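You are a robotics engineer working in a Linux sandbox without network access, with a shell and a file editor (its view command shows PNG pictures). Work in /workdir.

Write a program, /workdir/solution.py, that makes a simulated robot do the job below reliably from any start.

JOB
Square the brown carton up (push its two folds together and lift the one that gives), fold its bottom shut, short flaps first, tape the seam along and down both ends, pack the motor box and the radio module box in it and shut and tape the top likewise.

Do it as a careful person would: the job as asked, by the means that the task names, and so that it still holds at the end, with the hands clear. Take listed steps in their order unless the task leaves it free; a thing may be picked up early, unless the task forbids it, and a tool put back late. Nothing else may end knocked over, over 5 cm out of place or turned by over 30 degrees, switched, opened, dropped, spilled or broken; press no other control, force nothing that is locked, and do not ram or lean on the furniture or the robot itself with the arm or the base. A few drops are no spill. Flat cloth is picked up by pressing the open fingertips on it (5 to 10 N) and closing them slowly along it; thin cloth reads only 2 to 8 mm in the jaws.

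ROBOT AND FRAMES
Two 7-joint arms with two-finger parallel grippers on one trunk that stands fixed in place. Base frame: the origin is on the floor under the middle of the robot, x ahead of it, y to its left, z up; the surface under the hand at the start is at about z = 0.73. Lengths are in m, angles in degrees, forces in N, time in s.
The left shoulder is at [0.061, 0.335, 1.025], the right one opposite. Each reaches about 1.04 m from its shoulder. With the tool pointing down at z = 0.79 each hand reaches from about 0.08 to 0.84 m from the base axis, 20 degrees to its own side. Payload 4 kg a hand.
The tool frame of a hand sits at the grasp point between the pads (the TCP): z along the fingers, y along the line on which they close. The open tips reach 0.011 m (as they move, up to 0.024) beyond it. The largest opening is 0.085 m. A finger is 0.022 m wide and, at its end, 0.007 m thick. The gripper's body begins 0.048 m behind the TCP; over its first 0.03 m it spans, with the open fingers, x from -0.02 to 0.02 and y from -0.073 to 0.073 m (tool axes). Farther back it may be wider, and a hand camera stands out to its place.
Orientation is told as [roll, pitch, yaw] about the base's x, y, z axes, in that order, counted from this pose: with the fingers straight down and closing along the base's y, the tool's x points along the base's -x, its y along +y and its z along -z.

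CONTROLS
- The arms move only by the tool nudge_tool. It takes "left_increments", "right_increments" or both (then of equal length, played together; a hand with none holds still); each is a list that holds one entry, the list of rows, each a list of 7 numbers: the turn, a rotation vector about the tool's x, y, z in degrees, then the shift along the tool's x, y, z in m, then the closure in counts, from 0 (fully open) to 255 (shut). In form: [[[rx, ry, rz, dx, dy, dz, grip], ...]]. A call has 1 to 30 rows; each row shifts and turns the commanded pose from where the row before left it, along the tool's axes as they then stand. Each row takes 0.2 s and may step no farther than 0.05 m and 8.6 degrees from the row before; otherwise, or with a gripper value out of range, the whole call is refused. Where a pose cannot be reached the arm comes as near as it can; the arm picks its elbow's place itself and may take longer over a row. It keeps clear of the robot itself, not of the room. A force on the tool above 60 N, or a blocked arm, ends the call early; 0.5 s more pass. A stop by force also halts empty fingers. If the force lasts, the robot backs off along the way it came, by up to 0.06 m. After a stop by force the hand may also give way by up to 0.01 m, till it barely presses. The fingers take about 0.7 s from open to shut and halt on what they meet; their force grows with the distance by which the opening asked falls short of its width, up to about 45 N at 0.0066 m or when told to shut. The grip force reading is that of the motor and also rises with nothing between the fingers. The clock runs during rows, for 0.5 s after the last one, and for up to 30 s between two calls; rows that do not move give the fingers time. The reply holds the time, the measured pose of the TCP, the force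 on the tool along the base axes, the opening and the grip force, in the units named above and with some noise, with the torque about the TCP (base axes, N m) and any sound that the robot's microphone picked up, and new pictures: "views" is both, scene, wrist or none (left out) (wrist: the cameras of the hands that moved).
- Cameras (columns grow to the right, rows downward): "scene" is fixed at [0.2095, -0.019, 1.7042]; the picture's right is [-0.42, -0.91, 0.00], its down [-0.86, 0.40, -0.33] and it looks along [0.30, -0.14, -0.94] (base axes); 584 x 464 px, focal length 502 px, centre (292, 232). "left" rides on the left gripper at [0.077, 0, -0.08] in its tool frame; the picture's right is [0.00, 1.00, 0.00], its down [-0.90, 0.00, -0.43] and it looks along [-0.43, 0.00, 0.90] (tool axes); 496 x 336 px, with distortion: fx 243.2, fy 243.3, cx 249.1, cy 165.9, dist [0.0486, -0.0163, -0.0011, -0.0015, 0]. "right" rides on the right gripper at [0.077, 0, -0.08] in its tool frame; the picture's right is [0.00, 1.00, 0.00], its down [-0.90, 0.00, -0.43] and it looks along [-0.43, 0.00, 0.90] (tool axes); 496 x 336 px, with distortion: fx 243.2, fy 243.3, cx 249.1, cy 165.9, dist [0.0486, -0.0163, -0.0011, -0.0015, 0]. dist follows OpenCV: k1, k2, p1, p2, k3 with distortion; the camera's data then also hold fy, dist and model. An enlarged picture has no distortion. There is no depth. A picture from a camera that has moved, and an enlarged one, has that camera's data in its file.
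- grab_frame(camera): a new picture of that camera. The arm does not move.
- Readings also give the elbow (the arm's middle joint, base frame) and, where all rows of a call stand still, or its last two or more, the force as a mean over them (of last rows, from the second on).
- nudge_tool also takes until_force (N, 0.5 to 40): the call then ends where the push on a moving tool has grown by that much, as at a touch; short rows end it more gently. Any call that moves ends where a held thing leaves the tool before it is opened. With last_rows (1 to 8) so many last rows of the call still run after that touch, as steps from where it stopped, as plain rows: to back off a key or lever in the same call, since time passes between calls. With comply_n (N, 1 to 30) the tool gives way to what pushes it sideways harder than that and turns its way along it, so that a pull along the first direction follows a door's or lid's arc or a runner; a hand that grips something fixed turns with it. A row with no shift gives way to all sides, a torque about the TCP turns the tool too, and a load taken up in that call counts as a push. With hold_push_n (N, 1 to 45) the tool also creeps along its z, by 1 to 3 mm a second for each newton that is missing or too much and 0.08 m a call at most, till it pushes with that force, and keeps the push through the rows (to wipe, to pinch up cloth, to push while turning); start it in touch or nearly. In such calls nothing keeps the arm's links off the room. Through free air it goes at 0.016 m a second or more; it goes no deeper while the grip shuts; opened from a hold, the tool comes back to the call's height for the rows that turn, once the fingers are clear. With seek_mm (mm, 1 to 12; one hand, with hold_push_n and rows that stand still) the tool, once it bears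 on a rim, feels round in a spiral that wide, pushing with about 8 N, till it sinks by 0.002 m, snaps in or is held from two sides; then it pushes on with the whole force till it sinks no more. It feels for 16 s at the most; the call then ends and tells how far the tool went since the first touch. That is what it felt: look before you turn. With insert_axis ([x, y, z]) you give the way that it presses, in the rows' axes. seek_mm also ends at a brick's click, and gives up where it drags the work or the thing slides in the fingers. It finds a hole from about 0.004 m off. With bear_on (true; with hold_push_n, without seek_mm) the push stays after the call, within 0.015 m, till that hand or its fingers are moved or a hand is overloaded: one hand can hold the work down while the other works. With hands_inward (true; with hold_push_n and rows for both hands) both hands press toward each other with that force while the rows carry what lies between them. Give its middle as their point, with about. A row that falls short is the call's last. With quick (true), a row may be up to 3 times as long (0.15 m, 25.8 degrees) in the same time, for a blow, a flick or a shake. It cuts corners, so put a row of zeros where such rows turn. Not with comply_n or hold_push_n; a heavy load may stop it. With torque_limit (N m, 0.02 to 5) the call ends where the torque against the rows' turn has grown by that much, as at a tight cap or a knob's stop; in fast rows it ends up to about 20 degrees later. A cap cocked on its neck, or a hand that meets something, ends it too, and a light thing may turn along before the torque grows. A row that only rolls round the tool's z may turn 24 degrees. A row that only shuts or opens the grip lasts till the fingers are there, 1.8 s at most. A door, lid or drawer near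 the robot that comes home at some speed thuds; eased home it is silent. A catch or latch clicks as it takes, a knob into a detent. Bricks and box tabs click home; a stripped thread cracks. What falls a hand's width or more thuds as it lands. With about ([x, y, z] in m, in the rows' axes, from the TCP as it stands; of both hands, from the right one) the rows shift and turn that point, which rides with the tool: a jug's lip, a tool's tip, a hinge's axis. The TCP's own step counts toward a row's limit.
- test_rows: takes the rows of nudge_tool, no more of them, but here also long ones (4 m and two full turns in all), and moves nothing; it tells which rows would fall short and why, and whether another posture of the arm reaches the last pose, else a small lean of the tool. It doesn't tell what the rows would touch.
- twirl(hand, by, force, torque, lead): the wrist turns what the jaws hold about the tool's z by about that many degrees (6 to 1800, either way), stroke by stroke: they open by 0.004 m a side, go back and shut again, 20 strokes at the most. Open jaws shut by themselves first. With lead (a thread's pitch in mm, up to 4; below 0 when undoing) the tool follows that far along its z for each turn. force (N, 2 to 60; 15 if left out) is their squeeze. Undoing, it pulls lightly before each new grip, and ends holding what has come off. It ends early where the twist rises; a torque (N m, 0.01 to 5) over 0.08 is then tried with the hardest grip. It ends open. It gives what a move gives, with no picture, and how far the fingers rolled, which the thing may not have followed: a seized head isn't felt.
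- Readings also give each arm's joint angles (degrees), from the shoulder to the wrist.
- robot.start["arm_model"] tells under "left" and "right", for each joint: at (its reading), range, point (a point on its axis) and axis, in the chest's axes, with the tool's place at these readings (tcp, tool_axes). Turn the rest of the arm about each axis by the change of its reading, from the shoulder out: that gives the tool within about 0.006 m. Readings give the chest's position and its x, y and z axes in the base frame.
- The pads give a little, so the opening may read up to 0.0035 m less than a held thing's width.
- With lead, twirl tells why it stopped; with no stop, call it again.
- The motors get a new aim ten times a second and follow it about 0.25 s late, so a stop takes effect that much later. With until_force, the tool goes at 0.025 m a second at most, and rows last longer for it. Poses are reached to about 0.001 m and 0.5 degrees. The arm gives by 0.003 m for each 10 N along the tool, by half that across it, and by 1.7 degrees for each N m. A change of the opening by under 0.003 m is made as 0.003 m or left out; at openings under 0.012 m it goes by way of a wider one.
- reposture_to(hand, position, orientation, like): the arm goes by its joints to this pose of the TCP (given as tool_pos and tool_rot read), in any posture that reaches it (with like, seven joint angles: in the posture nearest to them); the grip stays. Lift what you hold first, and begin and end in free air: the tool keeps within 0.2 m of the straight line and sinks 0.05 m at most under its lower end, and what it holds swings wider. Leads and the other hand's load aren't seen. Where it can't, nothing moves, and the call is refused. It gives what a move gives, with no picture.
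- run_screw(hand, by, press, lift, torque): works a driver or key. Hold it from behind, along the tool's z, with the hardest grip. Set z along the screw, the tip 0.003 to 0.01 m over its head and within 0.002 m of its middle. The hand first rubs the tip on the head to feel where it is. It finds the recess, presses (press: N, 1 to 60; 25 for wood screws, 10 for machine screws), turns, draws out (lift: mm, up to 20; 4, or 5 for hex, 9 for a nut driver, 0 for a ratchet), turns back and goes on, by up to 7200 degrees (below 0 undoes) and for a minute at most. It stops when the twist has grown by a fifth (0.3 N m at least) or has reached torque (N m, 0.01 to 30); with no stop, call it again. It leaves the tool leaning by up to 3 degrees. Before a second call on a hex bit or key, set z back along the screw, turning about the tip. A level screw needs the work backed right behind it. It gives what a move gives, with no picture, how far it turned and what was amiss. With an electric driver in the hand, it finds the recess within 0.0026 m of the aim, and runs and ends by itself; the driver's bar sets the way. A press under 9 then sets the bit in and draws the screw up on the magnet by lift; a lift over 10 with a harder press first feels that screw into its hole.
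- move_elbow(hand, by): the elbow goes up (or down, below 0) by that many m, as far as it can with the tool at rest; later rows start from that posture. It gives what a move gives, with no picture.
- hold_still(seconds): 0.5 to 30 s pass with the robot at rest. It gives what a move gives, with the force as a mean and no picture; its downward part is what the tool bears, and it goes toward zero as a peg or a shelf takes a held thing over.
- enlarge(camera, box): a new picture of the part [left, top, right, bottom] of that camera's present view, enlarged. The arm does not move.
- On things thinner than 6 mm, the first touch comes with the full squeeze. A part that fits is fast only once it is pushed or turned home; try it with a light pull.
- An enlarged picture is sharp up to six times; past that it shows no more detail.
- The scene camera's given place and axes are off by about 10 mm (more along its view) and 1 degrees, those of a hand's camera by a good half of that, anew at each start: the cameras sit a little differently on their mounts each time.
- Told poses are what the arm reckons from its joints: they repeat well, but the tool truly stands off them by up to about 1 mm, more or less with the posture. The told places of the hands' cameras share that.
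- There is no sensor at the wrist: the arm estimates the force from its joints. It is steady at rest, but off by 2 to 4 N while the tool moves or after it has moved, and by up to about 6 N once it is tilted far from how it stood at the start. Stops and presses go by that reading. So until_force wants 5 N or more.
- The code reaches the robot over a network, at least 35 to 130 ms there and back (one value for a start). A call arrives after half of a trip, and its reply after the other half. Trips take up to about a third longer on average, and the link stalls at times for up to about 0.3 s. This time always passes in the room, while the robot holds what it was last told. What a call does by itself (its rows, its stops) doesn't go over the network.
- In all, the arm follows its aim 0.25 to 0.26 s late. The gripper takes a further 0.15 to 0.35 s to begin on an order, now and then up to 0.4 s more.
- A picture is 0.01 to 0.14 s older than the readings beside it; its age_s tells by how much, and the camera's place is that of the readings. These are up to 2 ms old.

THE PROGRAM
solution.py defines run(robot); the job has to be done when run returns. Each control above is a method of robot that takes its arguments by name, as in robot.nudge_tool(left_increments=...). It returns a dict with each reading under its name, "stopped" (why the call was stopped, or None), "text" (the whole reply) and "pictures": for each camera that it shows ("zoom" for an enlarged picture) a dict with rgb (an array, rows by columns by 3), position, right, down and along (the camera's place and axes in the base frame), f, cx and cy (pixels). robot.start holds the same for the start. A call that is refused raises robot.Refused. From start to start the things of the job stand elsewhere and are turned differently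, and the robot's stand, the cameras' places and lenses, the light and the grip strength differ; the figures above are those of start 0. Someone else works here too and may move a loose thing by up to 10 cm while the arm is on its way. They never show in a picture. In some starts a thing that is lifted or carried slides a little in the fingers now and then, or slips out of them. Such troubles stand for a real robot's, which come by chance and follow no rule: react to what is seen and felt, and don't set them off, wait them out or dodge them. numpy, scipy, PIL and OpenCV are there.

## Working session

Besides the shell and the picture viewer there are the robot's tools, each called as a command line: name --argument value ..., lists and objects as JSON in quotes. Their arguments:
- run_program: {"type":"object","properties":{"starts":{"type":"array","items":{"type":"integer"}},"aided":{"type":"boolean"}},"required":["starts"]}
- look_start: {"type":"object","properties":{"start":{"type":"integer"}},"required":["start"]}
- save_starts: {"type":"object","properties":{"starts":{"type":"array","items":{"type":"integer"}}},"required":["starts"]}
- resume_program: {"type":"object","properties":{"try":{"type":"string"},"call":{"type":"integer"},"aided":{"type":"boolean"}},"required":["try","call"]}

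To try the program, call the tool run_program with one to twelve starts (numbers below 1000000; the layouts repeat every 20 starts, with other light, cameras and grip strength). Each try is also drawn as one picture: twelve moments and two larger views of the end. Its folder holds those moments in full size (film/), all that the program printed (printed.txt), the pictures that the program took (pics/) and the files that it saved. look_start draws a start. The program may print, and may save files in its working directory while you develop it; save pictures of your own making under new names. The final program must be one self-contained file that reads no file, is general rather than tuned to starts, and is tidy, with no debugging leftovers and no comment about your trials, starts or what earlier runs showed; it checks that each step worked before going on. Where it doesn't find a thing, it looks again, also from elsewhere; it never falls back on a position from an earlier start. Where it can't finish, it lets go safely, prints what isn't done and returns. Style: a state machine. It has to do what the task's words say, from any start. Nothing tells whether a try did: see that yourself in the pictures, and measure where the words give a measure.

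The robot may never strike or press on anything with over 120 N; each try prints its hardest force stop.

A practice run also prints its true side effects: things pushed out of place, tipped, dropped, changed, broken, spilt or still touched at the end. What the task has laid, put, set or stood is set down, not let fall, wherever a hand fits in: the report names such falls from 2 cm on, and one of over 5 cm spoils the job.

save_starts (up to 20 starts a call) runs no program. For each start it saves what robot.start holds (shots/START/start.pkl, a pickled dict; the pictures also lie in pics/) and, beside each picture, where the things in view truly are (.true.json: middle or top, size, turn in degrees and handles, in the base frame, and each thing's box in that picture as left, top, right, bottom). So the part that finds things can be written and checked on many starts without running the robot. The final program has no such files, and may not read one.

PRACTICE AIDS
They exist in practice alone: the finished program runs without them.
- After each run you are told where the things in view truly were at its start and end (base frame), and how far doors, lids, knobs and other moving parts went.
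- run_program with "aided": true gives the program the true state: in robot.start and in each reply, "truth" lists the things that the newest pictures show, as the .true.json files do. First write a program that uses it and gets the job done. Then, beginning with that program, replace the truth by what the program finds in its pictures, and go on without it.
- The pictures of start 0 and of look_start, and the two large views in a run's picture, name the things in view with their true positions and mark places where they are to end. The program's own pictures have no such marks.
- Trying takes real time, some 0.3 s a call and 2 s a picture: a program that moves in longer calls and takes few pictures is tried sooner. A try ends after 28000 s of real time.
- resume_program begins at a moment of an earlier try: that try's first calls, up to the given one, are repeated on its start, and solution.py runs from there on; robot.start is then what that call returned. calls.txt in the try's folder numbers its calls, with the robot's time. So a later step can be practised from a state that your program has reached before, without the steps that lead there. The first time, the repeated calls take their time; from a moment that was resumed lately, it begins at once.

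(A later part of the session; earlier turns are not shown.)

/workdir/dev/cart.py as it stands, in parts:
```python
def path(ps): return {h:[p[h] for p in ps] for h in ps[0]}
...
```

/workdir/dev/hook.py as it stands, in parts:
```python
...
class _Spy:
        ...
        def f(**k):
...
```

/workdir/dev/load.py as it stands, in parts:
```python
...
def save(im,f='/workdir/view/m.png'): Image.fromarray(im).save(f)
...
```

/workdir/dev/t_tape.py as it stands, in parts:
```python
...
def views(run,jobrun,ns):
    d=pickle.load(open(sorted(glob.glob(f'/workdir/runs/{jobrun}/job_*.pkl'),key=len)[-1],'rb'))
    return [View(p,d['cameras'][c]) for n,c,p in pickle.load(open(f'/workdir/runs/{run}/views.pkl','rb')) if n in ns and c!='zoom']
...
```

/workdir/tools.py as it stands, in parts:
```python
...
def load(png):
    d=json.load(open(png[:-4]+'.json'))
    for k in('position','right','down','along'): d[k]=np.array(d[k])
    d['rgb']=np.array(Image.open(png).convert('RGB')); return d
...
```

```bash
cd /workdir && cat src/g_job.py
```

```text
# ------------------------------------------------------------------------------------ job

class State(Enum):
    SURVEY = "find the things"
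    CLEAR = "move the boxes out of the way"
    ALIGN = "lay the flat carton ready"
    SQUARE = "square the carton up"
    STAND = "stand the carton bottom up"
    FOLD_SHORT = "fold the short flaps"
    FOLD_LONG = "fold the long flaps"
    TAPE = "tape the seam"
    PUT_GUN_BACK = "put the tape gun back"
    CHECK_TAPE = "check the tape"
    TURN = "turn the carton upright"
    PACK = "pack the boxes"
    DONE = "done"


TRIES, MOST_STRIPS = 8, 3
FOLDED = 25  # a flap that springs back to less than this has not been folded
SHUT_FLAP = 65  # only tape keeps a flap folded by more than this
BARE = 0.1  # the share of a taped stretch that may look bare
GUN_OPENING = 0.05
SLOT = 0.043  # from the carton's middle to the place of a box in it
CARTON_FLOOR = 2 * CARD
SQUEEZE = 0.006


class Job:
    """The state machine. Each state is the method of its name and returns the next state."""

    def __init__(self, robot):
        self.robot = robot
        self.arms = Arms(robot)
        self.cameras = both(lambda hand: Camera(robot.start["pictures"][hand]))
        self.views = []
        self.bench = None
        self.carton = self.gun = None
        self.gun_rest = None  # where the gun is to be put back
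        self.gun_strayed = False  # whether it has been taken from there, and not been seen back yet
        self.seat = self.first_seat = None
        self.boxes = {}
        self.upright = False
        self.strips = collections.Counter()
        self.doubts = []

    def run(self, state):
        visits = collections.Counter()
        while state is not State.DONE:
            visits[state, self.upright] += 1
            if visits[state, self.upright] > TRIES:
                break
            print(state.value)
            try:
                state = getattr(self, state.name.lower())()
            except (Setback, self.robot.Refused) as setback:
                print("setback:", setback)
                self.withdraw()
        self.withdraw()
        left_over = self.doubts + ([] if state is State.DONE else self.undone(state))
        print("not done: " + ", ".join(left_over) if left_over else "the carton is packed and taped")

    def undone(self, state):
        order = [step.value for step in State][:-1]
        closing = order[order.index(State.FOLD_SHORT.value):order.index(State.TURN.value)]
        steps = order + [step + " at the top" for step in closing]
        on_top = self.upright and state.value in closing
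        return steps[steps.index(state.value + " at the top" * on_top):]

    # ---- looking

    def snap(self, hands=SIDE):
        return [View(self.robot.grab_frame(camera=hand)["pictures"][hand], self.cameras[hand]) for hand in hands]

    def look(self, poses):
        self.rest(*filter(self.arms.tangled, poses))
        self.arms.travel({hand: self.arms.at_ease(hand, pose) for hand, pose in poses.items()})
        self.views = self.snap(poses)
        return self.views

    def side_for(self, hand, target, offset):
        """The side of the target that lies so many degrees inward from the hand's shoulder."""
        return heading(bearing(self.arms.shoulder[hand] - target) + SIDE[hand] * offset)

    def overview(self):
        """Wide views of the whole table."""
        views = []
        for left, right in ((0.22, -0.15), (0.0, -0.37)):
            views += self.look({"left": viewing(vec(0.47, left, TABLE), heading(-105), 12, 0.45),
                                "right": viewing(vec(0.47, right, TABLE), heading(105), 12, 0.45)})
        return views

    def see(self, kinds, place, poses_for):
        """Look closely at a thing; if it is not near its last place, look over the table for it."""
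        for attempt in range(4):
            sighting = recognise(self.look(poses_for(place, attempt)), kinds, place)
            if sighting.score > GOOD_FIT and sighting.place.near(place, 0.04, 360):
                return sighting
            place = sighting.place
            if sighting.score < POOR_FIT:
                place = spot(self.overview(), kinds[0])
                self.rest(*SIDE, work=place.centre[1])
        raise Setback(f"the {kinds[0].name} was not recognised")

    def see_carton(self, *kinds):
        height = np.vstack(kinds[0].shape(*kinds[0].angles))[:, 2].max() / 2
        sighting = self.see(kinds, self.carton, lambda place, attempt: both(lambda hand: viewing(
            place.at(0, 0, height), heading(SIDE[hand] * (65 + 20 * (attempt % 2))), 45, 0.35 + 0.02 * attempt)))
        self.carton = sighting.place
        return sighting

    def see_standing(self, long_flaps, short_flaps):
        """Look at the standing carton, and bring it back to its site if it stands out of reach."""
        sighting = self.see_carton(*standing(self.upright, long_flaps, short_flaps))
        if self.bench.margin(self.carton) < min(self.bench.margin(self.bench.site), 0.01) - 0.015:
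            height = 0.07 if self.upright else 0.087
            self.carry_carton(self.carton.at(0, 0, height), height, 0, TABLE + height + 0.02)
            sighting = self.see_carton(sighting.kind)
        return sighting

    def confirm(self, sighting, hands=SIDE):
        if not still_there(self.snap(hands), sighting):
            raise Setback(f"the {sighting.kind.name} has moved")

    # ---- moving

    def rest(self, *hands, work=0.0):
        """Take these hands to their own sides, away from the work at this y."""
        if hands:
            self.arms.travel({hand: Pose(vec(0.45, SIDE[hand] * max(0.37, SIDE[hand] * work + 0.28), 1.06),
                                         leaning(heading(-SIDE[hand] * 30)), OPEN) for hand in hands})
        for hand in filter(self.arms.tangled, hands):
            self.arms.reposture(hand)

    def withdraw(self):
        """Put back what the hands hold, and take them out of the way."""
        for attempt in range(4):
            try:
                if attempt > 1:
                    self.let_go()
                if "right" in self.arms.carrying:
                    self.return_gun()
                self.arms.rise(1.0)
                if "left" in self.arms.carrying:
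                    self.put_down("left", self.arms.carrying["left"])
                return self.rest(*SIDE)
            except (Setback, self.robot.Refused) as setback:
                print("setback:", setback)

    def let_go(self):
        """Set down what the hands hold, right where they are."""
        for hand in list(self.arms.carrying):
            self.release(hand, self.arms.aim[hand].level(TABLE + 0.015).opened(OPEN))

    def lower(self, poses):
        """Go down to these poses gently; anything met on the way is a setback."""
        if self.arms.move(poses, step=0.02, touch=14):
            raise Setback("a hand met something on its way down")

    def take(self, hand, sighting, grip, opening):
        """Close the hand on a thing that should be as wide as the grip."""
        self.arms.travel({hand: self.above(grip).opened(opening)})
        self.confirm(sighting, [hand])
        self.arms.move({hand: self.above(grip).opened(opening).shifted(-0.03 * Z)})
        self.lower({hand: grip.opened(opening)})
        self.confirm(sighting, [hand])
        if abs(self.arms.grip(hand, SHUT if hand == "right" else grip.width - 0.01) - grip.width) > 0.007:
            self.arms.grip(hand, opening)
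            raise Setback(f"the {sighting.kind.name} is not in the fingers")
        self.arms.carrying[hand] = grip.opened(opening)

    def release(self, hand, pose):
        """Lower what the hand holds until it stands, and open the hand as the pose says."""
        self.arms.move({hand: pose.shifted(-0.001 * Z)}, step=0.004, touch=8)
        del self.arms.carrying[hand]
        self.arms.grip(hand, pose.width)

    def put_down(self, hand, pose):
        self.arms.travel({hand: pose.level(max(pose.point[2] + 0.1, self.arms.aim[hand].point[2]))})
        self.arms.move({hand: pose.shifted(0.025 * Z)}, step=0.02)
        self.release(hand, pose)
        self.arms.rise(0.93, [hand])

    def carry_carton(self, pinch, end_height, angle, lift):
        """Pinch the carton at this point, turn it by the angle and set it down at the site."""
        arms, start = self.arms, Place(pinch, self.carton.yaw)
        end = self.bench.site.level(TABLE + end_height)
        ready = pinching_poses(Place(pinch + 0.16 * Z, start.yaw / 4), 0, 0.04)
        arms.travel({"left": ready["left"]})
        arms.edge_in("right", ready["right"])
        self.lower(paths_of([pinching_poses(start, 0, gap) for gap in (0.03, 0.012)]))
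        arms.move(pinching_poses(start, 0, -SQUEEZE), step=0.003, rest=2)
        stations = [(start.level(pinch[2] + 0.015), 0)]
        stations += [(Place(at_height(pinch + share * (end.centre - pinch), lift), start.yaw / 4), share * angle)
                     for share in np.linspace(0, 1, 2 + angle // 6)]
        stations += [(end.level(end.centre[2] + 0.012), angle)]
        arms.sweep(paths_of([pinching_poses(*station, -SQUEEZE) for station in stations]), step=0.015, turn=7)
        arms.move(pinching_poses(end, angle, -SQUEEZE), step=0.003, rest=2)
        self.carton = self.bench.site
        arms.move(pinching_poses(end, angle, 0.01), step=0.003)
        arms.move(paths_of([pinching_poses(end.level(end.centre[2] + 0.03), angle, 0.035),
                            pinching_poses(Place(at_height(end.centre, 1.0), end.yaw / 4), angle, 0.04)]))
        self.rest(*SIDE, work=end.centre[1])

    # ---- boxes

    def gap_to_carton(self, pose):
        """How far a hand in this pose stays from the walls of the upright carton."""
        balls = balls_of(pose)
        beside = np.abs(self.carton.local(balls[:, :3])[:, :2]) - (END_WALL, HALF_WIDTH + CARD)
        return np.min(np.linalg.norm(beside.clip(0), axis=1) - balls[:, 3]) if self.upright else math.inf

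    def above(self, grip):
        """The grip, raised until the hand and what it holds can move about freely."""
        return grip.shifted((0.1 if self.gap_to_carton(grip) > 0.1 else 0.21) * Z)

    def strain(self, grip, name):
        """How awkward it is for the left hand to hold a box like this."""
        fingers = grip.point + np.outer([1, -1], (grip.width / 2 + 0.016) * grip.axes[:, 1])
        crowding = sum(max(0, 0.02 - (np.abs(place.local(fingers)[:, :2]) - vec(*BOXES[other][1][:2]) / 2)
                           .max(axis=1).min()) for other, place in self.boxes.items() if other != name)
        crowding += 3 * max(0, 0.01 - self.gap_to_carton(grip))
        reach = self.arms.reach("left", grip.shifted(0.08 * Z))
        roll = abs(self.arms.posture("left", grip)[6])
        return (1 + grip.axes[2, 2] + max(0, roll - 130) / 100 + 10 * crowding + 20 * max(0, reach - 0.71)
                + 10 * max(0, 0.005 - self.bench.clearance(balls_of(grip)[1:])))

    def see_box(self, name):
        sighting = self.see(box_kinds(name), self.boxes[name], lambda place, attempt: {"left": viewing(
            place.at(0, 0, 0.02), self.side_for("left", place.centre, 70 - 140 * (attempt % 2)), 30, 0.3)})
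        self.boxes[name] = sighting.place
        return sighting

    def grip_for(self, box):
        size = np.ptp(box.kind.shape()[0], axis=0)
        tips = box.place.at(0, 0, max(0.015, size[2] - 0.022))
        grips = []
        for quarter, lean in itertools.product(range(4), (0, -18, 18, -35, 35)):
            axes, width = leaning(heading(box.place.yaw + 90 * quarter), lean), size[1 - quarter % 2]
            if width < 0.06:
                grips.append(Pose(tips - fingertip(width) * axes[:, 2], axes, width))
        return min(grips, key=lambda grip: self.strain(grip, box.kind.name))

    def pick_box(self, name):
        """Lift a box; give the grip as it would be with the box at the origin."""
        box = self.see_box(name)
        views = self.views + self.look({"left": self.above(self.grip_for(box).opened(OPEN))})
        box = recognise(views, box_kinds(name), box.place, 0.02)
        if box.score < GOOD_FIT:
            raise Setback(f"the {name} has moved")
        grip = self.grip_for(box)
        self.take("left", box, grip, grip.width + 0.024)
        self.arms.rise(self.above(grip).point[2] - 0.01, ["left"])
        return grip.shifted(-box.place.centre)

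    @staticmethod
    def regrip(grip, centre, yaw):
        """The same grip on a box that stands at this centre, with the hand's camera on this side."""
        turn = spin(Z, yaw - bearing(grip.axes[:, 0]))
        return Pose(centre + turn @ grip.point, turn @ grip.axes, grip.width)

    def park_box(self, name, grip):
        parking = self.bench.parking_spot([place.centre for other, place in self.boxes.items() if other != name])
        grip = min((self.regrip(grip, parking.centre, yaw) for yaw in (0, 90, -90, 180)),
                   key=lambda grip: self.strain(grip, name))
        self.put_down("left", grip.opened(grip.width + 0.024))
        self.boxes[name] = Place(parking.centre, bearing(grip.axes[:, 0]))

    # ---- the states

    def survey(self):
        for camera in self.cameras.values():
            camera.error = np.zeros(7)
        views, backdrop = self.overview(), []
        flat = recognise(views, [FLAT], spot(views, FLAT))
        centre = np.maximum(flat.place.centre, (0.45, -0.25, 0))
        behind = vec(0.74, centre[1] + 0.1, 0.84)
        for hand, other in itertools.permutations(SIDE):
            self.rest(other, work=centre[1])
            for offset, slant, distance in ((60, 30, 0.38), (140, 8, 0.28), (220, 8, 0.4), (290, 35, 0.33)):
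                views += self.look({hand: viewing(centre, self.side_for(hand, centre, offset), slant, distance)})
            for side in (150, 118):
                backdrop += self.look({hand: viewing(behind, heading(SIDE[hand] * side), 45, 0.45)})
        flat = refine(views, FLAT, flat_by_slits(views, flat.place), calibrate=True)
        if flat.score < 0.7:
            raise Setback("the flat carton was not recognised")
        self.carton, self.gun = flat.place, spot(views, GUN)
        self.bench = Bench(views + backdrop, self.arms.shoulder, self.carton, self.gun)
        self.arms.evasion = lambda hand, pose: self.bench.evasion(pose, hand == "right" and hand in self.arms.carrying)
        self.boxes = {name: spot(views, box_kinds(name)[0]) for name in BOXES}
        return State.CLEAR

    def clear(self):
        self.rest("right")
        for name in sorted(BOXES, key=lambda name: -self.boxes[name].centre[1]):
            if self.boxes[name].centre[1] < self.bench.flat_place.centre[1] + 0.28:
                self.park_box(name, self.pick_box(name))
        return State.ALIGN

    def align(self):
        flat, goal = self.see_carton(FLAT), self.bench.flat_place
        if self.carton.near(goal, 0.02, 6):
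            return State.SQUARE
        for hand, pose in pressing_poses(self.carton, 0.1).items():
            self.arms.travel({hand: pose})
        self.confirm(flat)
        self.lower(pressing_poses(self.carton, 0.006))
        self.confirm(flat)
        self.arms.move(pressing_poses(self.carton, -0.006), step=0.003, rest=2)
        corners = CORNER_SIGNS * vec(0.17, 0.12, 0)
        path = [Place(vec(self.carton.centre[0], goal.centre[1], TABLE), self.carton.yaw)]
        path += [goal._replace(yaw=yaw) for yaw in np.linspace(self.carton.yaw, goal.yaw, 20)]
        path = [self.bench.drawn_back(place, corners, 0.01) for place in path]
        self.arms.move(paths_of([pressing_poses(place, -0.006) for place in path]), step=0.01, rest=1)
        self.carton = goal
        self.arms.rise(0.86)
        return State.SQUARE

    def square(self):
        """Push the folds together, lift the left one, and bend it over so far that it springs back square."""
        arms = self.arms
        sighting = self.see_carton(FLAT, TUBE)
        shear, flat = 0, self.carton
        if sighting.kind is TUBE:
            shear = min(round(sighting.shear), 88)
            flat = Place(self.carton.at(0, HALF_LENGTH * (1 - cosd(shear))), self.carton.yaw - 90)
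        elif not flat.near(self.bench.flat_place, 0.025, 8):
            return State.ALIGN

        def squeezing(angles):
            return paths_of([squaring_poses(flat, angle) for angle in angles])

        ready = squaring_poses(flat, shear, back=0.014)
        arms.rise(ready["left"].point[2] + 0.1)
        arms.travel(both(lambda hand: ready[hand].shifted(0.1 * Z)))
        self.confirm(sighting)
        self.lower(both(lambda hand: ready[hand].shifted(0.008 * Z * (shear > 0))))
        arms.move(squaring_poses(flat, shear), step=0.003, rest=2)
        if not shear:
            opening = (0.3, 0.6, 1, 1.5, 2, 3, 4, 5, 6, 6, 6, *range(7, 46, 2))
            arms.move(squeezing(opening), rest=2)
            if (arms.lag("right") - arms.lag("left")) @ flat.e > 0.022:
                arms.move(squeezing(opening[:9:-1] + (0,)))
                arms.move(ready, step=0.005)
                raise Setback("the carton did not give")
        arms.move(squeezing([*range(shear or 46, 88, 2), 88]), rest=2)
        away = squaring_poses(flat, 88, back=0.02)["right"]
        arms.move({"right": [away, away.shifted(0.1 * Z + 0.05 * flat.e), away.shifted(0.15 * Z + 0.2 * flat.e)]})
        arms.move({"left": squeezing([*range(90, 131, 2), *range(131, 140)])["left"]}, rest=3)
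        arms.move({"left": squeezing(range(138, 89, -2))["left"]}, rest=3)
        arms.move({"left": arms.aim["left"].shifted(0.05 * Z)}, step=0.005)
        arms.rise(1.0)
        self.carton = Place(flat.at(HALF_LENGTH, 0), flat.yaw + 90)
        return State.STAND

    def stand(self):
        sighting = self.see_carton(TUBE, FLAT, *standing(False, [0], [0]))
        if sighting.kind is FLAT or sighting.kind is TUBE and sighting.shear < 85:
            return State.SQUARE
        if sighting.kind is not TUBE:
            return State.FOLD_SHORT
        offset = LONG_CREASE - 0.015
        self.carry_carton(self.carton.at(-offset, 0, HALF_LENGTH + CARD), MIDDLE[False] + offset, 90, TABLE + 0.2)
        return State.STAND

    def fold_short(self):
        arms = self.arms
        sighting = self.see_standing([0], [0, 60])
        top = self.carton.level(TOP[self.upright])

        def folding(*span):
            return both(lambda hand: [short_flap_pose(top, hand, angle) for angle in range(*span)])

        for hand in SIDE:
            arms.travel({hand: short_flap_pose(top, hand, -25).shifted(0.05 * Z)})
        self.confirm(sighting)
        self.lower(folding(-25, 88, 7))
        arms.move(folding(94, 123, 7), rest=2, touch=12)
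        arms.move(folding(100, 51, -12))
        arms.rise(top.centre[2] + 0.1)
        return State.FOLD_LONG

    def fold_long(self):
        """Fold one long flap while the short ones are kept down, then the other, and press both flat."""
        arms = self.arms
        sighting = self.see_standing([0, 45], [60, 0])
        if sighting.short_flaps.min() < FOLDED:
            return State.FOLD_SHORT
        top = self.carton.level(TOP[self.upright])
        angles = dict(zip(("right", "left"), np.maximum(sighting.long_flaps - 12, 0)))
        start = both(lambda hand: long_flap_pose(top, hand, angles[hand]))

        def folding(hand, *span):
            return [long_flap_pose(top, hand, angle) for angle in np.linspace(*span)]

        def fold(hand):
            arms.move({hand: start[hand].shifted(0.05 * Z)})
            self.lower({hand: start[hand].shifted(0.014 * Z)})
            arms.move({hand: folding(hand, angles[hand], 68, 16)}, step=0.005, rest=1)

        arms.travel({"right": start["right"].shifted(0.06 * Z - 0.05 * top.n)})
        arms.travel({"left": keeping_pose(top, 0.11)})
        self.confirm(sighting)
        if sighting.long_flaps.max() < FOLDED:
            self.lower({"left": keeping_pose(top, -0.024)})
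            fold("right")
            arms.move({"left": keeping_pose(top, 0.11)})
            fold("left")
        else:
            for hand in sorted(SIDE, key=angles.get, reverse=True):
                fold(hand)
        arms.move(both(lambda hand: folding(hand, 70, 95, 6)), rest=2)
        arms.move(both(lambda hand: folding(hand, 85, 45, 5)))
        arms.move(both(lambda hand: arms.aim[hand].shifted(0.1 * Z + 0.04 * SIDE[hand] * top.n)))
        return State.TAPE

    def tape(self):
        sighting = self.see_standing([45, 90, 0], [70])
        if sighting.long_flaps.min() < FOLDED:
            return State.FOLD_LONG
        self.pick_gun()
        self.run_gun(sighting)
        return State.PUT_GUN_BACK

    def put_gun_back(self):
        if "right" in self.arms.carrying:
            self.return_gun()
        if self.see_gun().place.near(self.gun_rest, 0.03, 15):
            self.gun_strayed = False
            return State.CHECK_TAPE
        self.pick_gun()
        return State.PUT_GUN_BACK

    def see_gun(self):
        sighting = self.see([GUN], self.gun, lambda place, attempt: {"right": viewing(
            place.at(0, 0, 0.03), heading(100 - 30 * attempt), 25, 0.33)})
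        self.gun = sighting.place
        return sighting

    def measure_seat(self):
        """Look how the gun has moved in the hand since it was gripped; tell whether it still sits well."""
        hand = self.arms.measured("right")
        if hand.width < GUN_HANDLE_WIDTH / 2:
            del self.arms.carrying["right"]
            raise Setback("the tape gun has slipped out of the fingers")
        seen = seat_of_gun(*self.snap(["right"]), hand)
        if seen is None:
            return False
        self.first_seat = self.first_seat or seen
        # Half of what first seems amiss is put down to the grip, and half to the camera.
        self.seat = Seat(*(now - (first - meant) / 2 for now, first, meant in zip(seen, self.first_seat, GUN_SEAT)))
        return self.first_seat.near(GUN_SEAT) and self.seat.near(GUN_SEAT)

    def guide_gun(self, poses, step, turn=6.0, rest=0):
        path = [self.arms.swung_clear("right", self.seat.hand(pose), pose.point + pose.axes @ ROLLER) for pose in poses]
        self.arms.sweep({"right": path}, step, turn, rest)

    def pick_gun(self):
        self.rest("left", work=self.carton.centre[1] + 0.05)
        gun = self.see_gun()
        views = self.look({"right": viewing(gun.place.at(0.03, 0, 0.03), gun.place.e, 8, 0.27)})
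        closer = refine(views, GUN, gun.place)
        self.gun = closer.place
        if closer.score < GOOD_FIT or not closer.place.near(gun.place, 0.008, 5):
            raise Setback("the tape gun has moved")
        way = self.bench.gun_way(self.gun, self.carton)
        self.take("right", closer, GUN_SEAT.hand(way[0]).opened(GUN_HANDLE_WIDTH), GUN_OPENING)
        self.seat, self.first_seat = GUN_SEAT, None
        if not self.gun_strayed:
            self.gun_rest = self.gun
        if not self.measure_seat():
            raise Setback("the tape gun sits badly in the fingers")
        self.gun_strayed = True
        self.guide_gun(way[1:], 0.02)

    def run_gun(self, sighting):
        """Lay one strip up the far wall, along the seam and down the near wall, and cut it."""
        arms, top = self.arms, self.carton.level(TOP[self.upright])

        def swing(*stations, **pace):
            self.guide_gun([gun_pose(top, *station) for station in stations], **pace)

        def roll(*stations, **pace):
            self.guide_gun([rolling_pose(top, *station) for station in stations], **pace)

        def begin(points, facing, slope, least):
            """Roll over the first points of a face, ever harder until tape comes off; give that force."""
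            for force in least + vec(0, 3, 6):
                arms.heard.clear()
                roll(*[(*point, facing, slope, force) for point in points], step=0.004, rest=2)
                if "rip" in arms.heard:
                    return force
            raise Setback("the tape did not take hold")

        arms.travel({"left": viewing(top.centre, heading(85), 50, 0.4)})
        self.guide_gun([passing_pose(top)], 0.02)
        self.confirm(sighting, ["left"])
        if not self.measure_seat():
            raise Setback("the tape gun has slid in the fingers")
        swing((0.125, PASSING_HEIGHT - top.centre[2], FAR_SLOPE), (0.124, -TAPE_LEG, FAR_SLOPE), step=0.02)
        arms.travel({"left": straddling_pose(top, 0.09)})
        arms.move({"left": straddling_pose(top, -0.01)}, step=0.006, rest=2)
        force = begin([(END_WALL, -TAPE_LEG)], 0, FAR_SLOPE, 6.5)
        roll((END_WALL, -0.005, 0, FAR_SLOPE, force + 1), (END_WALL, -0.003, 30, FAR_SLOPE, 4), step=0.005)
        swing((0.109, 0.0145, FAR_SLOPE), (0.094, 0.016, FAR_SLOPE), step=0.005)
        force = begin([(0.089, 0), (0.066, 0)], 90, FAR_SLOPE, 8.5)
        roll((0.04, 0, 90, FAR_SLOPE, force), step=0.005, rest=1)
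        arms.move({"left": [straddling_pose(top, 0.03), straddling_pose(top, 0.06).shifted(0.14 * top.n)]}, step=0.02)
        arms.travel({"left": steadying_pose(top, 0.04, 0.09)})
        arms.move({"left": [steadying_pose(top, 0.01), steadying_pose(top, -0.011)]}, step=0.005, rest=2)
        roll(*[(along, 0, 90, np.interp(along, [-0.1, 0.04], [25, FAR_SLOPE]), 7)
               for along in np.linspace(0.03, -0.1, 14)], step=0.006, turn=3, rest=1)
        swing((-0.118, 0.006, 15), (-0.124, -0.002, NEAR_SLOPE), (-0.124, -0.01, NEAR_SLOPE), step=0.006, turn=3)
        force = begin([(-END_WALL, -0.01)], 180, NEAR_SLOPE, 7.5)
        roll((-END_WALL, -TAPE_LEG, 180, NEAR_SLOPE, force + 0.5), step=0.005, rest=1)
        roll(*[(-END_WALL, -TAPE_LEG, 180, slope, 5) for slope in range(14, 57, 6)], step=0.012, turn=3, rest=1)
        swing((-0.135, -TAPE_LEG, 55), step=0.02)
        self.strips[self.upright] += 1

    def return_gun(self):
        arms, top = self.arms, self.carton.level(TOP[self.upright])
        way, hand = self.bench.gun_way(self.gun_rest, self.carton)[::-1], arms.aim["right"]
        if top.local(hand.point)[1] > BESIDE / 2:
            roller = hand.point + hand.axes @ self.seat.moved(ROLLER)
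            arms.move({"right": hand.shifted(max(0, 0.07 - top.local(roller)[2]) * Z)}, step=0.02)
            self.guide_gun([gun_pose(top._replace(yaw=top.yaw - 12), 0.04, 0.07, 45, BESIDE), way[0]], 0.02)
        arms.rise(1.0, ["left"])
        self.measure_seat()
        nearest = np.argmin([self.seat.hand(pose).distance(arms.aim["right"]) for pose in way[:-1]])
        self.guide_gun(way[nearest:-1], 0.02)
        self.release("right", self.seat.hand(way[-1]).opened(GUN_OPENING))
        self.gun = self.gun_rest
        arms.rise(0.93, ["right"])

    def check_tape(self):
        """Go on when the flaps stay shut and the seam and both ends show tape."""
        if self.see_standing([90, 45], [90]).long_flaps.min() < SHUT_FLAP:
            return State.TAPE
        top = self.carton.level(TOP[self.upright])
        leg = np.linspace(top.at(0, 0, -0.01), top.at(0, 0, -0.036), 8)
        stretches = [(seam_of(top), Z)] + [(leg + END_WALL * end, end) for end in (top.e, -top.e)]
        views = []
        for end in (top.e, -top.e):
            views += self.look(both(lambda hand: corner_viewing(top, SIDE[hand] * end, SIDE[hand] * top.n)))
            bare = vec(*(bare_share(views, points, normal, 0.048 * top.n) for points, normal in stretches))
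            if np.all(bare <= BARE):
                break
            self.rest(*SIDE, work=top.centre[1])
        if np.any(bare > BARE):
            if self.strips[self.upright] < MOST_STRIPS:
                return State.TAPE
            self.doubts.append("tape both ends of the " + ("top" if self.upright else "bottom"))
        return State.DONE if self.upright else State.TURN

    def turn(self):
        self.see_carton(*standing(False, [90], [90]), *standing(True, [0], [0]))
        if not shows_tape(self.views, seam_of(self.carton.level(TOP[False]))):
            self.upright = True
            return State.PACK
        self.carry_carton(at_height(self.carton.centre, TOP[False] - 0.083), 0.083, 180, TABLE + 0.17)
        return State.TURN

    def pack(self):
        """Look what the carton holds, and set the next box down in its free half."""
        arms = self.arms
        sighting = self.see_standing([0], [0])
        arms.travel({"right": viewing(self.carton.at(0, 0, 0.08), heading(-60), 45, 0.42)})
        inside = contents(self.look({"left": viewing(self.carton.at(0, 0, 0.04), self.carton.n, 5, 0.33)}), self.carton)
        outside = [name for name in BOXES if name not in inside]
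        if not outside:
            return State.FOLD_SHORT
        name = outside[0]
        grip = self.pick_box(name)
        if grip.axes[2, 2] > -0.99:
            self.park_box(name, grip)
            return State.PACK
        end = -1 if sum(inside.values()) > 0 else 1
        grip = self.regrip(grip, self.carton.at(end * SLOT, 0, CARTON_FLOOR), bearing(-end * self.carton.e))
        arms.travel({"left": arms.aim["left"].level(0.97)})
        arms.travel({"left": grip.level(0.97)})
        self.confirm(sighting, ["right"])
        arms.move({"left": grip.level(0.97)})
        self.lower({"left": grip.shifted(0.025 * Z)})
        self.release("left", grip.opened(grip.width + 0.012))
        self.boxes[name] = Place(at_height(grip.point, TABLE), self.carton.yaw)
        arms.move({"left": arms.aim["left"].level(0.97)}, step=0.02)
        return State.PACK


def run(robot):
    Job(robot).run(State.SURVEY)
```

```bash
cd /workdir && cat dev/ends.py; cat dev/pics.py; ls runs/093_start78 | head; ls runs/093_start78/pics | wc -l; grep -n "check the tape\|bare\|tape the seam" runs/093_start78/log.txt | cut -c1-140; grep -n "grab_frame" runs/093_start78/calls.txt | sed -n 30,90p | cut -c1-100
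```

```text
# ends.py scale run...  : the last check views of bottom and top tape, one row per run
import sys,glob,json,os
from PIL import Image,ImageDraw
sc=float(sys.argv[1]); rows=[]
for d in [x for a in sys.argv[2:] for x in sorted(glob.glob(f'/workdir/runs/{a}*'))]:
    found={}
    for f in sorted(glob.glob(d+'/pics/*.json')):
        j=json.load(open(f))
        if 'along' not in j or 'scene' in f: continue
        for k,z in (('b',1.033),('t',0.963)):
            if abs(j['position'][2]-z)<0.012 and abs(j['along'][2]+0.77)<0.05: found[k,f.split('_')[-1][0]]=f[:-5]+'.png'
    rows.append((os.path.basename(d),[found.get((k,h)) for k in 'bt' for h in 'lr']))
w,h=int(330*sc),int(250*sc); per=2 if sc<0.6 else 1
im=Image.new('RGB',(4*w*per,h*-(-len(rows)//per)))
for i,(n,fs) in enumerate(rows):
    x0,y0=(i%per)*4*w,(i//per)*h
    for j,f in enumerate(fs):
        if f: im.paste(Image.open(f).convert('RGB').rotate(180).crop((83,86,413,336)).resize((w,h)),(x0+j*w,y0))
    ImageDraw.Draw(im).text((x0+2,y0+2),n[4:],fill='yellow')
im.save('/workdir/view/m.png'); print(im.size,[n for n,fs in rows if None in fs])
import pickle,sys
from PIL import Image
sys.path.insert(0,'/workdir'); from mont import mont
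# pics.py scale cols run:lo-hi ...
fs=[]
for a in sys.argv[3:]:
    run,r=a.split(':'); lo,hi=(list(map(int,r.split('-')))*2)[:2] if '-' in r else (int(r),int(r))
    for N,c,p in pickle.load(open(f'/workdir/runs/{run}/views.pkl','rb')):
        if lo<=N<=hi: f=f'/workdir/view/{run[4:]}_{N}{c[0]}.png'; Image.fromarray(p['rgb']).save(f); fs.append(f)
mont(fs,'/workdir/view/m.png',int(sys.argv[2]),float(sys.argv[1])); print(len(fs))
calls.txt
film
film.png
job_0.pkl
job_111.pkl
job_132.pkl
job_151.pkl
job_179.pkl
job_183.pkl
job_200.pkl
334
53:tape the seam
69:tape the seam
102:check the tape
105:      bare 0.05 cos [0.49, 0.67]
106:      bare 0.0 cos [0.49, -0.77]
107:      bare nan cos [-0.86, 0.07]
108:      bare 0.05 cos [0.49, 0.67, 0.49, 0.49]
109:      bare 0.0 cos [0.49, -0.77, -0.86, 0.49]
110:      bare 1.0 cos [-0.86, 0.07, 0.5, -0.86]
111:tape the seam
144:check the tape
147:      bare 0.0 cos [0.49, 0.65]
148:      bare 0.0 cos [0.5, -0.77]
149:      bare nan cos [-0.86, 0.1]
150:      bare 0.0 cos [0.49, 0.65, 0.49, 0.49]
151:      bare 0.0 cos [0.5, -0.77, -0.86, 0.5]
152:      bare 0.75 cos [-0.86, 0.1, 0.49, -0.86]
153:tape the seam
162:tape the seam
197:check the tape
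200:      bare 0.0 cos [0.48, 0.63]
201:      bare 0.0 cos [0.5, -0.78]
202:      bare 0.0 cos [-0.86, 0.14]
243:tape the seam
276:check the tape
279:      bare 0.0 cos [0.49, 0.55]
280:      bare 0.0 cos [0.5, -0.83]
281:      bare 0.0 cos [-0.86, 0.34]
128:128 191.3 s grab_frame
134:134 209.4 s grab_frame
135:135 209.5 s grab_frame
139:139 213.8 s grab_frame
140:140 213.9 s grab_frame
158:158 262.2 s grab_frame
159:159 262.3 s grab_frame
182:182 310.2 s grab_frame
183:183 310.3 s grab_frame
185:185 311.7 s grab_frame
186:186 311.8 s grab_frame
195:195 326.9 s grab_frame
196:196 327.0 s grab_frame
206:206 349.4 s grab_frame
207:207 349.5 s grab_frame
211:211 357.7 s grab_frame
212:212 357.8 s grab_frame
225:225 390.6 s grab_frame
226:226 390.7 s grab_frame
233:233 403.6 s grab_frame
236:236 407.2 s grab_frame
238:238 408.6 s grab_frame
241:241 412.9 s grab_frame
243:243 415.0 s grab_frame
258:258 442.7 s grab_frame
259:259 442.8 s grab_frame
261:261 446.6 s grab_frame
283:283 486.6 s grab_frame
284:284 486.7 s grab_frame
291:291 500.9 s grab_frame
294:294 504.6 s grab_frame
296:296 506.1 s grab_frame
299:299 510.6 s grab_frame
301:301 512.7 s grab_frame
317:317 542.6 s grab_frame
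318:318 542.7 s grab_frame
357:357 626.6 s grab_frame
372:372 655.0 s grab_frame
377:377 662.0 s grab_frame
378:378 662.1 s grab_frame
381:381 666.1 s grab_frame
382:382 666.2 s grab_frame
395:395 687.0 s grab_frame
396:396 687.1 s grab_frame
404:404 700.7 s grab_frame
405:405 700.9 s grab_frame
412:412 714.1 s grab_frame
415:415 717.7 s grab_frame
417:417 719.1 s grab_frame
420:420 723.4 s grab_frame
422:422 725.5 s grab_frame
437:437 753.4 s grab_frame
438:438 753.5 s grab_frame
480:480 842.2 s grab_frame
495:495 869.4 s grab_frame
500:500 876.4 s grab_frame
501:501 876.5 s grab_frame
504:504 880.8 s grab_frame
505:505 880.9 s grab_frame
517:517 898.8 s grab_frame
518:518 899.0 s grab_frame
```

```bash
cd /workdir && grep -n "def bare_share" -A42 src/d_models.py; grep -n "def shows_tape" -B2 -A20 src/d_models.py; grep -n "def corner_viewing" -A10 src/e_poses.py
```

```text
239:def bare_share(views, points, normal, aside):
240-    """The share of these points on a face that look no more red than the card aside of them; nan if unseen."""
241-    gains = []
242-    for view in views:
243-        if unit(view.position - points.mean(axis=0)) @ normal > 0.12:
244-            pixels = view.project(points + np.outer([-1, -0.25, 0.25, 1], aside)[:, None])
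245-            red = view.sample(view.chroma[..., 0] + np.log(view.light) / 2, pixels)
246-            gains.append(vec(-0.5, 0.5, 0.5, -0.5) @ np.where(view.sample(view.hidden, pixels, 1) > 0, np.nan, red))
247-    return np.mean(np.fmax.reduce(gains) < 0.05) if gains else math.nan
248-
249-
233-
234-
235:def shows_tape(views, points):
236-    return np.mean([view.sample(view.mask(("tape", "roll", "orange")), view.project(points)) for view in views]) > 0.4
237-
238-
239-def bare_share(views, points, normal, aside):
240-    """The share of these points on a face that look no more red than the card aside of them; nan if unseen."""
241-    gains = []
242-    for view in views:
243-        if unit(view.position - points.mean(axis=0)) @ normal > 0.12:
244-            pixels = view.project(points + np.outer([-1, -0.25, 0.25, 1], aside)[:, None])
245-            red = view.sample(view.chroma[..., 0] + np.log(view.light) / 2, pixels)
246-            gains.append(vec(-0.5, 0.5, 0.5, -0.5) @ np.where(view.sample(view.hidden, pixels, 1) > 0, np.nan, red))
247-    return np.mean(np.fmax.reduce(gains) < 0.05) if gains else math.nan
248-
249-
89:def corner_viewing(top, end, side):
90-    """A look at the top and at one end wall, over the corner between that end and a side."""
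91-    return viewing(top.at(0, 0, -0.025) + END_WALL * end, unit(end + side), 44, 0.22, 30)
92-
93-
94-def gun_axes(yaw, slope, roll):
95-    """The gun's axes: at a roll of 0 it lies on its side, at 90 its roller is level."""
96-    return spin(Z, yaw) @ spin(Y, slope) @ spin(X, roll + 180)
97-
98-
99-def resting_pose(nose, slope, roll):
```

```bash
cd /workdir && python3 dev/pics.py 1.0 3 093_start78:381-396
```

```text
4
```

View /workdir/view/m.png

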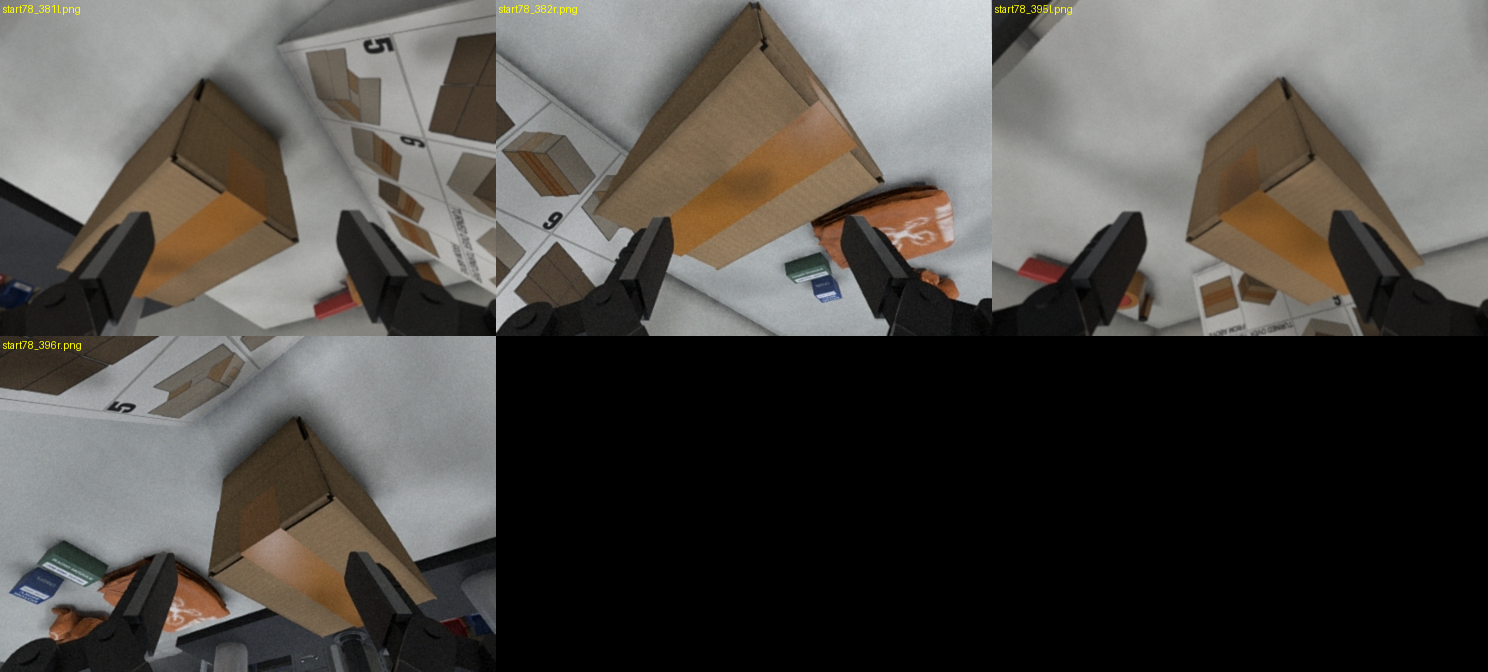

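```bash
cd /workdir && cat > /tmp/b1.py <<'E'
import pickle,sys,numpy as np
sys.path.insert(0,'/workdir')
import solution as S
from solution import *
from PIL import Image,ImageDraw
run='093_start78'
import glob
print(sorted(int(f.split('_')[-1][:-4]) for f in glob.glob(f'/workdir/runs/{run}/job_*.pkl')))
vs={(N,c):p for N,c,p in pickle.load(open(f'/workdir/runs/{run}/views.pkl','rb'))}
ims=[]
for N in (395,517):
    ks=[k for k in vs if k[0]==N]
    print(ks)
    p=vs[ks[0]]
    ims.append(Image.fromarray(p['rgb']).crop((170,70,370,260)).resize((800,760),Image.BICUBIC))
im=Image.new('RGB',(1600,760))
for i,x in enumerate(ims): im.paste(x,(800*i,0))
im.save('/workdir/view/m.png')
E
python3 /tmp/b1.py; sed -n 1,200p dev/hook.py
```

```text
[0, 62, 111, 132, 151, 179, 183, 200, 223, 280, 350, 372, 400, 473, 495, 522, 556, 642, 666, 676, 706, 710, 744, 780, 788, 805, 828, 898, 920]
[(395, 'left')]
[(517, 'left')]


# ---- DEV HOOK
import pickle as _pk, traceback as _tb, time as _time, os as _os
np.set_printoptions(precision=3, suppress=True, linewidth=200)
_VERBOSE=True; _T={}; _LOG=[]; _N=[0]; _FRESH=set()
import sys as _sys, types as _types
_m=_types.ModuleType('sol'); _sys.modules['sol']=_m
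for _c in (Place,Camera,Bench,Pose,Seat): _c.__module__='sol'; setattr(_m,_c.__name__,_c)
_JOB=[None]; _STILL={}
Arms.force=lambda self,hand: vec(*self.reading[hand+'_ft_force'])
def _CARRY(): return _JOB[0] and 'left' in _JOB[0].arms.carrying or _JOB[0] and _JOB[0].arms.measured('right').width<0.01 and _JOB[0].arms.carrying
class _Spy:
    def __init__(s,r):
        s._r=r; s.start=dict(r.start); s.Refused=r.Refused; s.note(r.start)
        if s.start['time_s']>0.5:
            z=_pk.load(open('/workdir/shots/0/start.pkl','rb')); s.start.setdefault('arm_model',z['arm_model']); s.start.update(pictures=z['pictures'])
            s.start.setdefault('chest position',z['chest position'])
    def note(s,r):
        t=r.get('truth')
        if t:
            t=t['things'] if isinstance(t,dict) else t
            for x in t:
                k=(x['name'],x['centre'][2]>0.75) if 'centre' in x else ('',0)
                if 'leaflet' in k[0] or 'shirt' in k[0]:
                    if k in _STILL and np.linalg.norm(vec(*x['centre'])-_STILL[k])>0.0018: print(f'      [{_N[0]}] NUDGED',k[0],(1000*(vec(*x['centre'])-_STILL[k])).round())
                    _STILL[k]=vec(*x['centre'])
            _T.update({x['name']:x for x in t}); _FRESH.update(x['name'] for x in t)
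    def __getattr__(s,n):
        def f(**k):
            _N[0]+=1; r=getattr(s._r,n)(**k); s.note(r)
            if r.get('time_s',0)>1700: raise _Abort()
            if n=='reposture_to': print(f'      [{_N[0]}] reposture',k['hand'],[int(q) for q in r[k['hand']+'_joint angles']])
            if n=='grab_frame': _LOG.append((_N[0],k['camera'],r['pictures'][k['camera']]))
            for l in r['text'].split('\n'):
                if 'short by' in l or (l.startswith('heard') and set(l[7:].split(', '))-{'rip'}): print(f'      [{_N[0]}]',l[:150])
            if r.get('stopped') and not ('held thing left' in r['stopped'] and not _CARRY()): print(f'      [{_N[0]}] stop:',r['stopped'][:130])
            return r
        return f
def _truth(kind):
    if kind.name in BOXES: t=_T[kind.name]; return vec(*t['centre']),t['yaw'],90
    if kind is GUN: t=_T['red tape gun']; return vec(*t['centre'])+spin(Z,t['yaw'])@vec(-0.047,-0.017,0),t['yaw'],360
    t=_T['brown carton']
    if kind is FLAT: return vec(*t['centre'])+0.07*heading(t['yaw']),t['yaw'],360
    if 'brown carton back wall' in _T and 'brown carton back wall' in _FRESH: return (vec(*t['centre'])+vec(*_T['brown carton back wall']['centre']))/2,t['yaw'],90
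    return vec(*t['centre']),t['yaw'],90
def _flaps(): return ' '.join(sorted(''.join(w[0] for w in k.split()[2:]).upper()+f"{t['now']:.0f}" for k,t in _T.items() if 'now' in t and k in _FRESH))
_recognise=recognise
def recognise(views,kinds,place,radius=0.13):
    t0=_time.process_time(); s=_recognise(views,kinds,place,radius); e=''
    try: c,y,p=_truth(s.kind); e=f"err {(1000*(s.place.centre-c))[:2].round(1)} {wrap(s.place.yaw-y,p):.1f} "+(_flaps() if len(s.angles) and (s.score<0.8 or _VERBOSE) else '')
    except KeyError: pass
    print(f"   [{_N[0]}] saw {s.kind.name} {s.place.centre[:2]} {s.place.yaw:.1f} {s.angles.round(0)} q={s.score:.2f} moved {1000*np.linalg.norm(s.place.centre-place.centre):.0f} {e} ({_time.process_time()-t0:.1f}s)")
    _FRESH.clear(); return s
def _wrap_state(name):
    f=getattr(Job,name)
    def g(self):
        _JOB[0]=self; a=self.arms; print(f"   [{_N[0]}] t={a.reading['time_s']:.0f}",*[[int(q) for q in a.reading[h+'_joint angles']] for h in SIDE])
        try: _pk.dump({k:v for k,v in self.__dict__.items() if k not in('robot','arms','views')}|{'state':name},open(f'job_{_N[0]}.pkl','wb'))
        except Exception as e: print('pickle',e)
        try: r=f(self)
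        except Setback as e:
            _SETBACKS[0]+=1
            if _SETBACKS[0]>=_MAXSET: print('setback',e); raise _Abort()
            print('      at',[(x.name,x.lineno) for x in _tb.extract_tb(e.__traceback__)[1:4]],*[(a.measured(h).point,[int(q) for q in a.reading[h+'_joint angles']]) for h in SIDE]); raise
        if name=='survey':
            b=self.bench; print('   cams',*[(c.error*[1000,1000,1000,1,1,1,1]).round(1) for c in self.cameras.values()]); print(f'   edge {b.edge:.3f} leaflet',b.leaflet.centre[:2],b.leaflet.yaw,round(b.leaflet_half_width,3),'cloth',None if b.cloth is None else b.cloth.ravel(),'flat',b.flat_place.centre[:2],'site',b.site.centre[:2],b.site.yaw,round(b.margin(b.site),3))
        if name=='tape': print('   heard',{k:a.heard.count(k) for k in set(a.heard)})
        return r
    setattr(Job,name,g)
for _s in State:
    if hasattr(Job,_s.name.lower()): _wrap_state(_s.name.lower())
_run=run
def _show(a,tag=''):
    print('     ',tag,*[f"{h[0]} lag {(1000*a.lag(h)).round(1)} F {a.force(h).round(1)} w {a.measured(h).width}" for h in SIDE],_flaps())
def _resumed(robot,run,n):
    job=Job(robot); d=_pk.load(open(f'/workdir/runs/{run}/job_{n}.pkl','rb')); st=d.pop('state'); job.__dict__.update(d); _N[0]=n
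    if job.bench: job.arms.evasion=lambda hand,pose: job.bench.evasion(pose,hand=='right' and hand in job.arms.carrying)
    for h in SIDE:
        if job.arms.aim[h].width>0.083: job.arms.aim[h]=job.arms.aim[h].opened(OPEN)
    return job,State[st.upper()]
class _Abort(BaseException): pass
_SETBACKS=[0]; _MAXSET=6
def run(robot):
    out=_sys.stdout; _sys.stdout=open('log.txt','w',buffering=1)
    try:
        if 'experiment' in globals(): experiment(_Spy(robot))
        else: _run(_Spy(robot))
    except _Abort: print('ABORTED')
    except Exception: _tb.print_exc(file=_sys.stdout); print('CRASH',file=out)
    finally: _sys.stdout=out; _pk.dump(_LOG,open('views.pkl','wb')); _pk.dump(_ROWS,open('rows.pkl','wb'))
_move=Arms.move
def _move2(self,paths,step=0.04,turn=8.0,rest=0,touch=None):
    r=_move(self,paths,step,turn,rest,touch)
    if max(np.linalg.norm(self.lag(h)) for h in paths)>0.006 or max(np.linalg.norm(self.force(h)) for h in paths)>9:
        fr=_sys._getframe(1); fr.f_code.co_name!='sweep' and print(f'      [{_N[0]}] {fr.f_code.co_name}',*[f"{h[0]} lag {(1000*self.lag(h)).round(0)} F {self.force(h).round(0)}" for h in paths])
    return r
Arms.move=_move2
_still=still_there
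def still_there(views,sighting):
    ex=fo=0
    for view in views:
        o=Outline(view,sighting.solids); ex+=len(o.pixels); d=np.linalg.norm(view.position-np.vstack(sighting.solids),axis=1).min()
        o.snap(view.mask(sighting.kind.colours),round(0.007*view.focal[0]/max(d,0.1))); fo+=len(o.pixels)
    print(f'      [{_N[0]}] confirm {sighting.kind.name} {fo}/{ex}'); return _still(views,sighting)
_ROWS=[]; _play=Arms._play
def _play2(self,rows,limits):
    before={h:(tuple(self.aim[h]),self.reading[h+'_joint angles']) for h in SIDE}; _play(self,rows,limits)
    _ROWS.append((_N[0],before,[{h:tuple(p) for h,p in r.items()} for r in rows],{h:self.reading[h+'_joint angles'] for h in SIDE},self.reading['stopped']))
    for h in rows[0]:
        q=self.reading[h+'_joint angles']
        if self.reading[h+'_elbow'][2]<0.98 or abs(q[5])>112 or max(abs(q[i]) for i in(0,2,4,6))>168: print(f'      [{_N[0]}] joints',h,[int(x) for x in q],'elbow',self.reading[h+'_elbow'])
Arms._play=_play2

def _state(job,robot,tag,save=False):
    a=job.arms; top=job.carton.level(TOP[job.upright]); B=spin(Z,top.yaw); _FRESH.clear(); pic=robot.grab_frame(camera='scene')
    m=a.measured('right'); roller=top.local(m.point+m.axes@ROLLER); t=_T['brown carton']; c=top.local(vec(*t['centre']))
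    slope=math.degrees(math.atan2(-m.axes[2,0],m.axes[:,0]@top.e))
    print(tag,'roller',(1000*roller).round(1),round(slope,1),'FR',(a.force('right')@B).round(1),'M',(vec(*a.reading['right_moment'])@B).round(2),'FL',(a.force('left')@B).round(1),'wall',(1000*c).round(),t['yaw'],'gun',(1000*top.local(vec(*_T['red tape gun']['centre']))).round(),a.heard,_flaps() if save else ''); a.heard.clear()
_guide=Job.guide_gun
def _guide2(self,*p,**k):
    a=self.arms; n=len(a.heard); _guide(self,*p,**k); top=self.carton.level(TOP[self.upright]); B=spin(Z,top.yaw); m=a.measured('right'); G=m.axes@spin(Y,-self.seat.droop)
    print(f'        [{_N[0]}] roller',(1000*top.local(m.point+m.axes@self.seat.moved(ROLLER))).round(),round(math.degrees(math.atan2(-G[2,0],G[:,0]@top.e))),'FR',(a.force('right')@B).round(1),'Mz',round(vec(*a.reading['right_moment'])@G[:,2],2),'FL',(a.force('left')@B).round(0),'w',m.width,'J6',int(a.reading['right_joint angles'][5]),' '.join(a.heard[n:]))
Job.guide_gun=_guide2
_cont=contents
def contents(views,carton):
    r=_cont(views,carton); print('   inside',r,{n:(1000*carton.local(vec(*_T[n]['centre']))).round() for n in BOXES if n in _T}); return r

_seat=seat_of_gun
def seat_of_gun(view,hand):
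    s=_seat(view,hand); t=_T.get('red tape gun')
    if s is None: print('      seat not found'); return s
    print(f'      [{_N[0]}] seat',(1000*s.slide).round(1),round(s.droop,1),'roller',(1000*(s.moved(ROLLER)-GUN_SEAT.moved(ROLLER))).round(1),'true centre',t and (1000*(vec(*t['centre'])-hand.point)@hand.axes).round(1)); return s

def _legs(job,robot):
    job.see_carton(*standing(job.upright,[90,45],[90])); top=job.carton.level(TOP[job.upright]); ims=[]
    ends = both(lambda hand: end_for(top, hand))
    views = job.look(both(lambda hand: viewing(top.at(0, 0, -0.03) + 0.1 * ends[hand], unit(ends[hand] + 1.2 * SIDE[hand] * top.n), 58, 0.25)))
_bare=bare_share
def bare_share(views,points,normal,aside):
    r=_bare(views,points,normal,aside); print('      bare',round(r,2),'cos',[round(float(unit(v.position-points.mean(axis=0))@normal),2) for v in views]); return r
```

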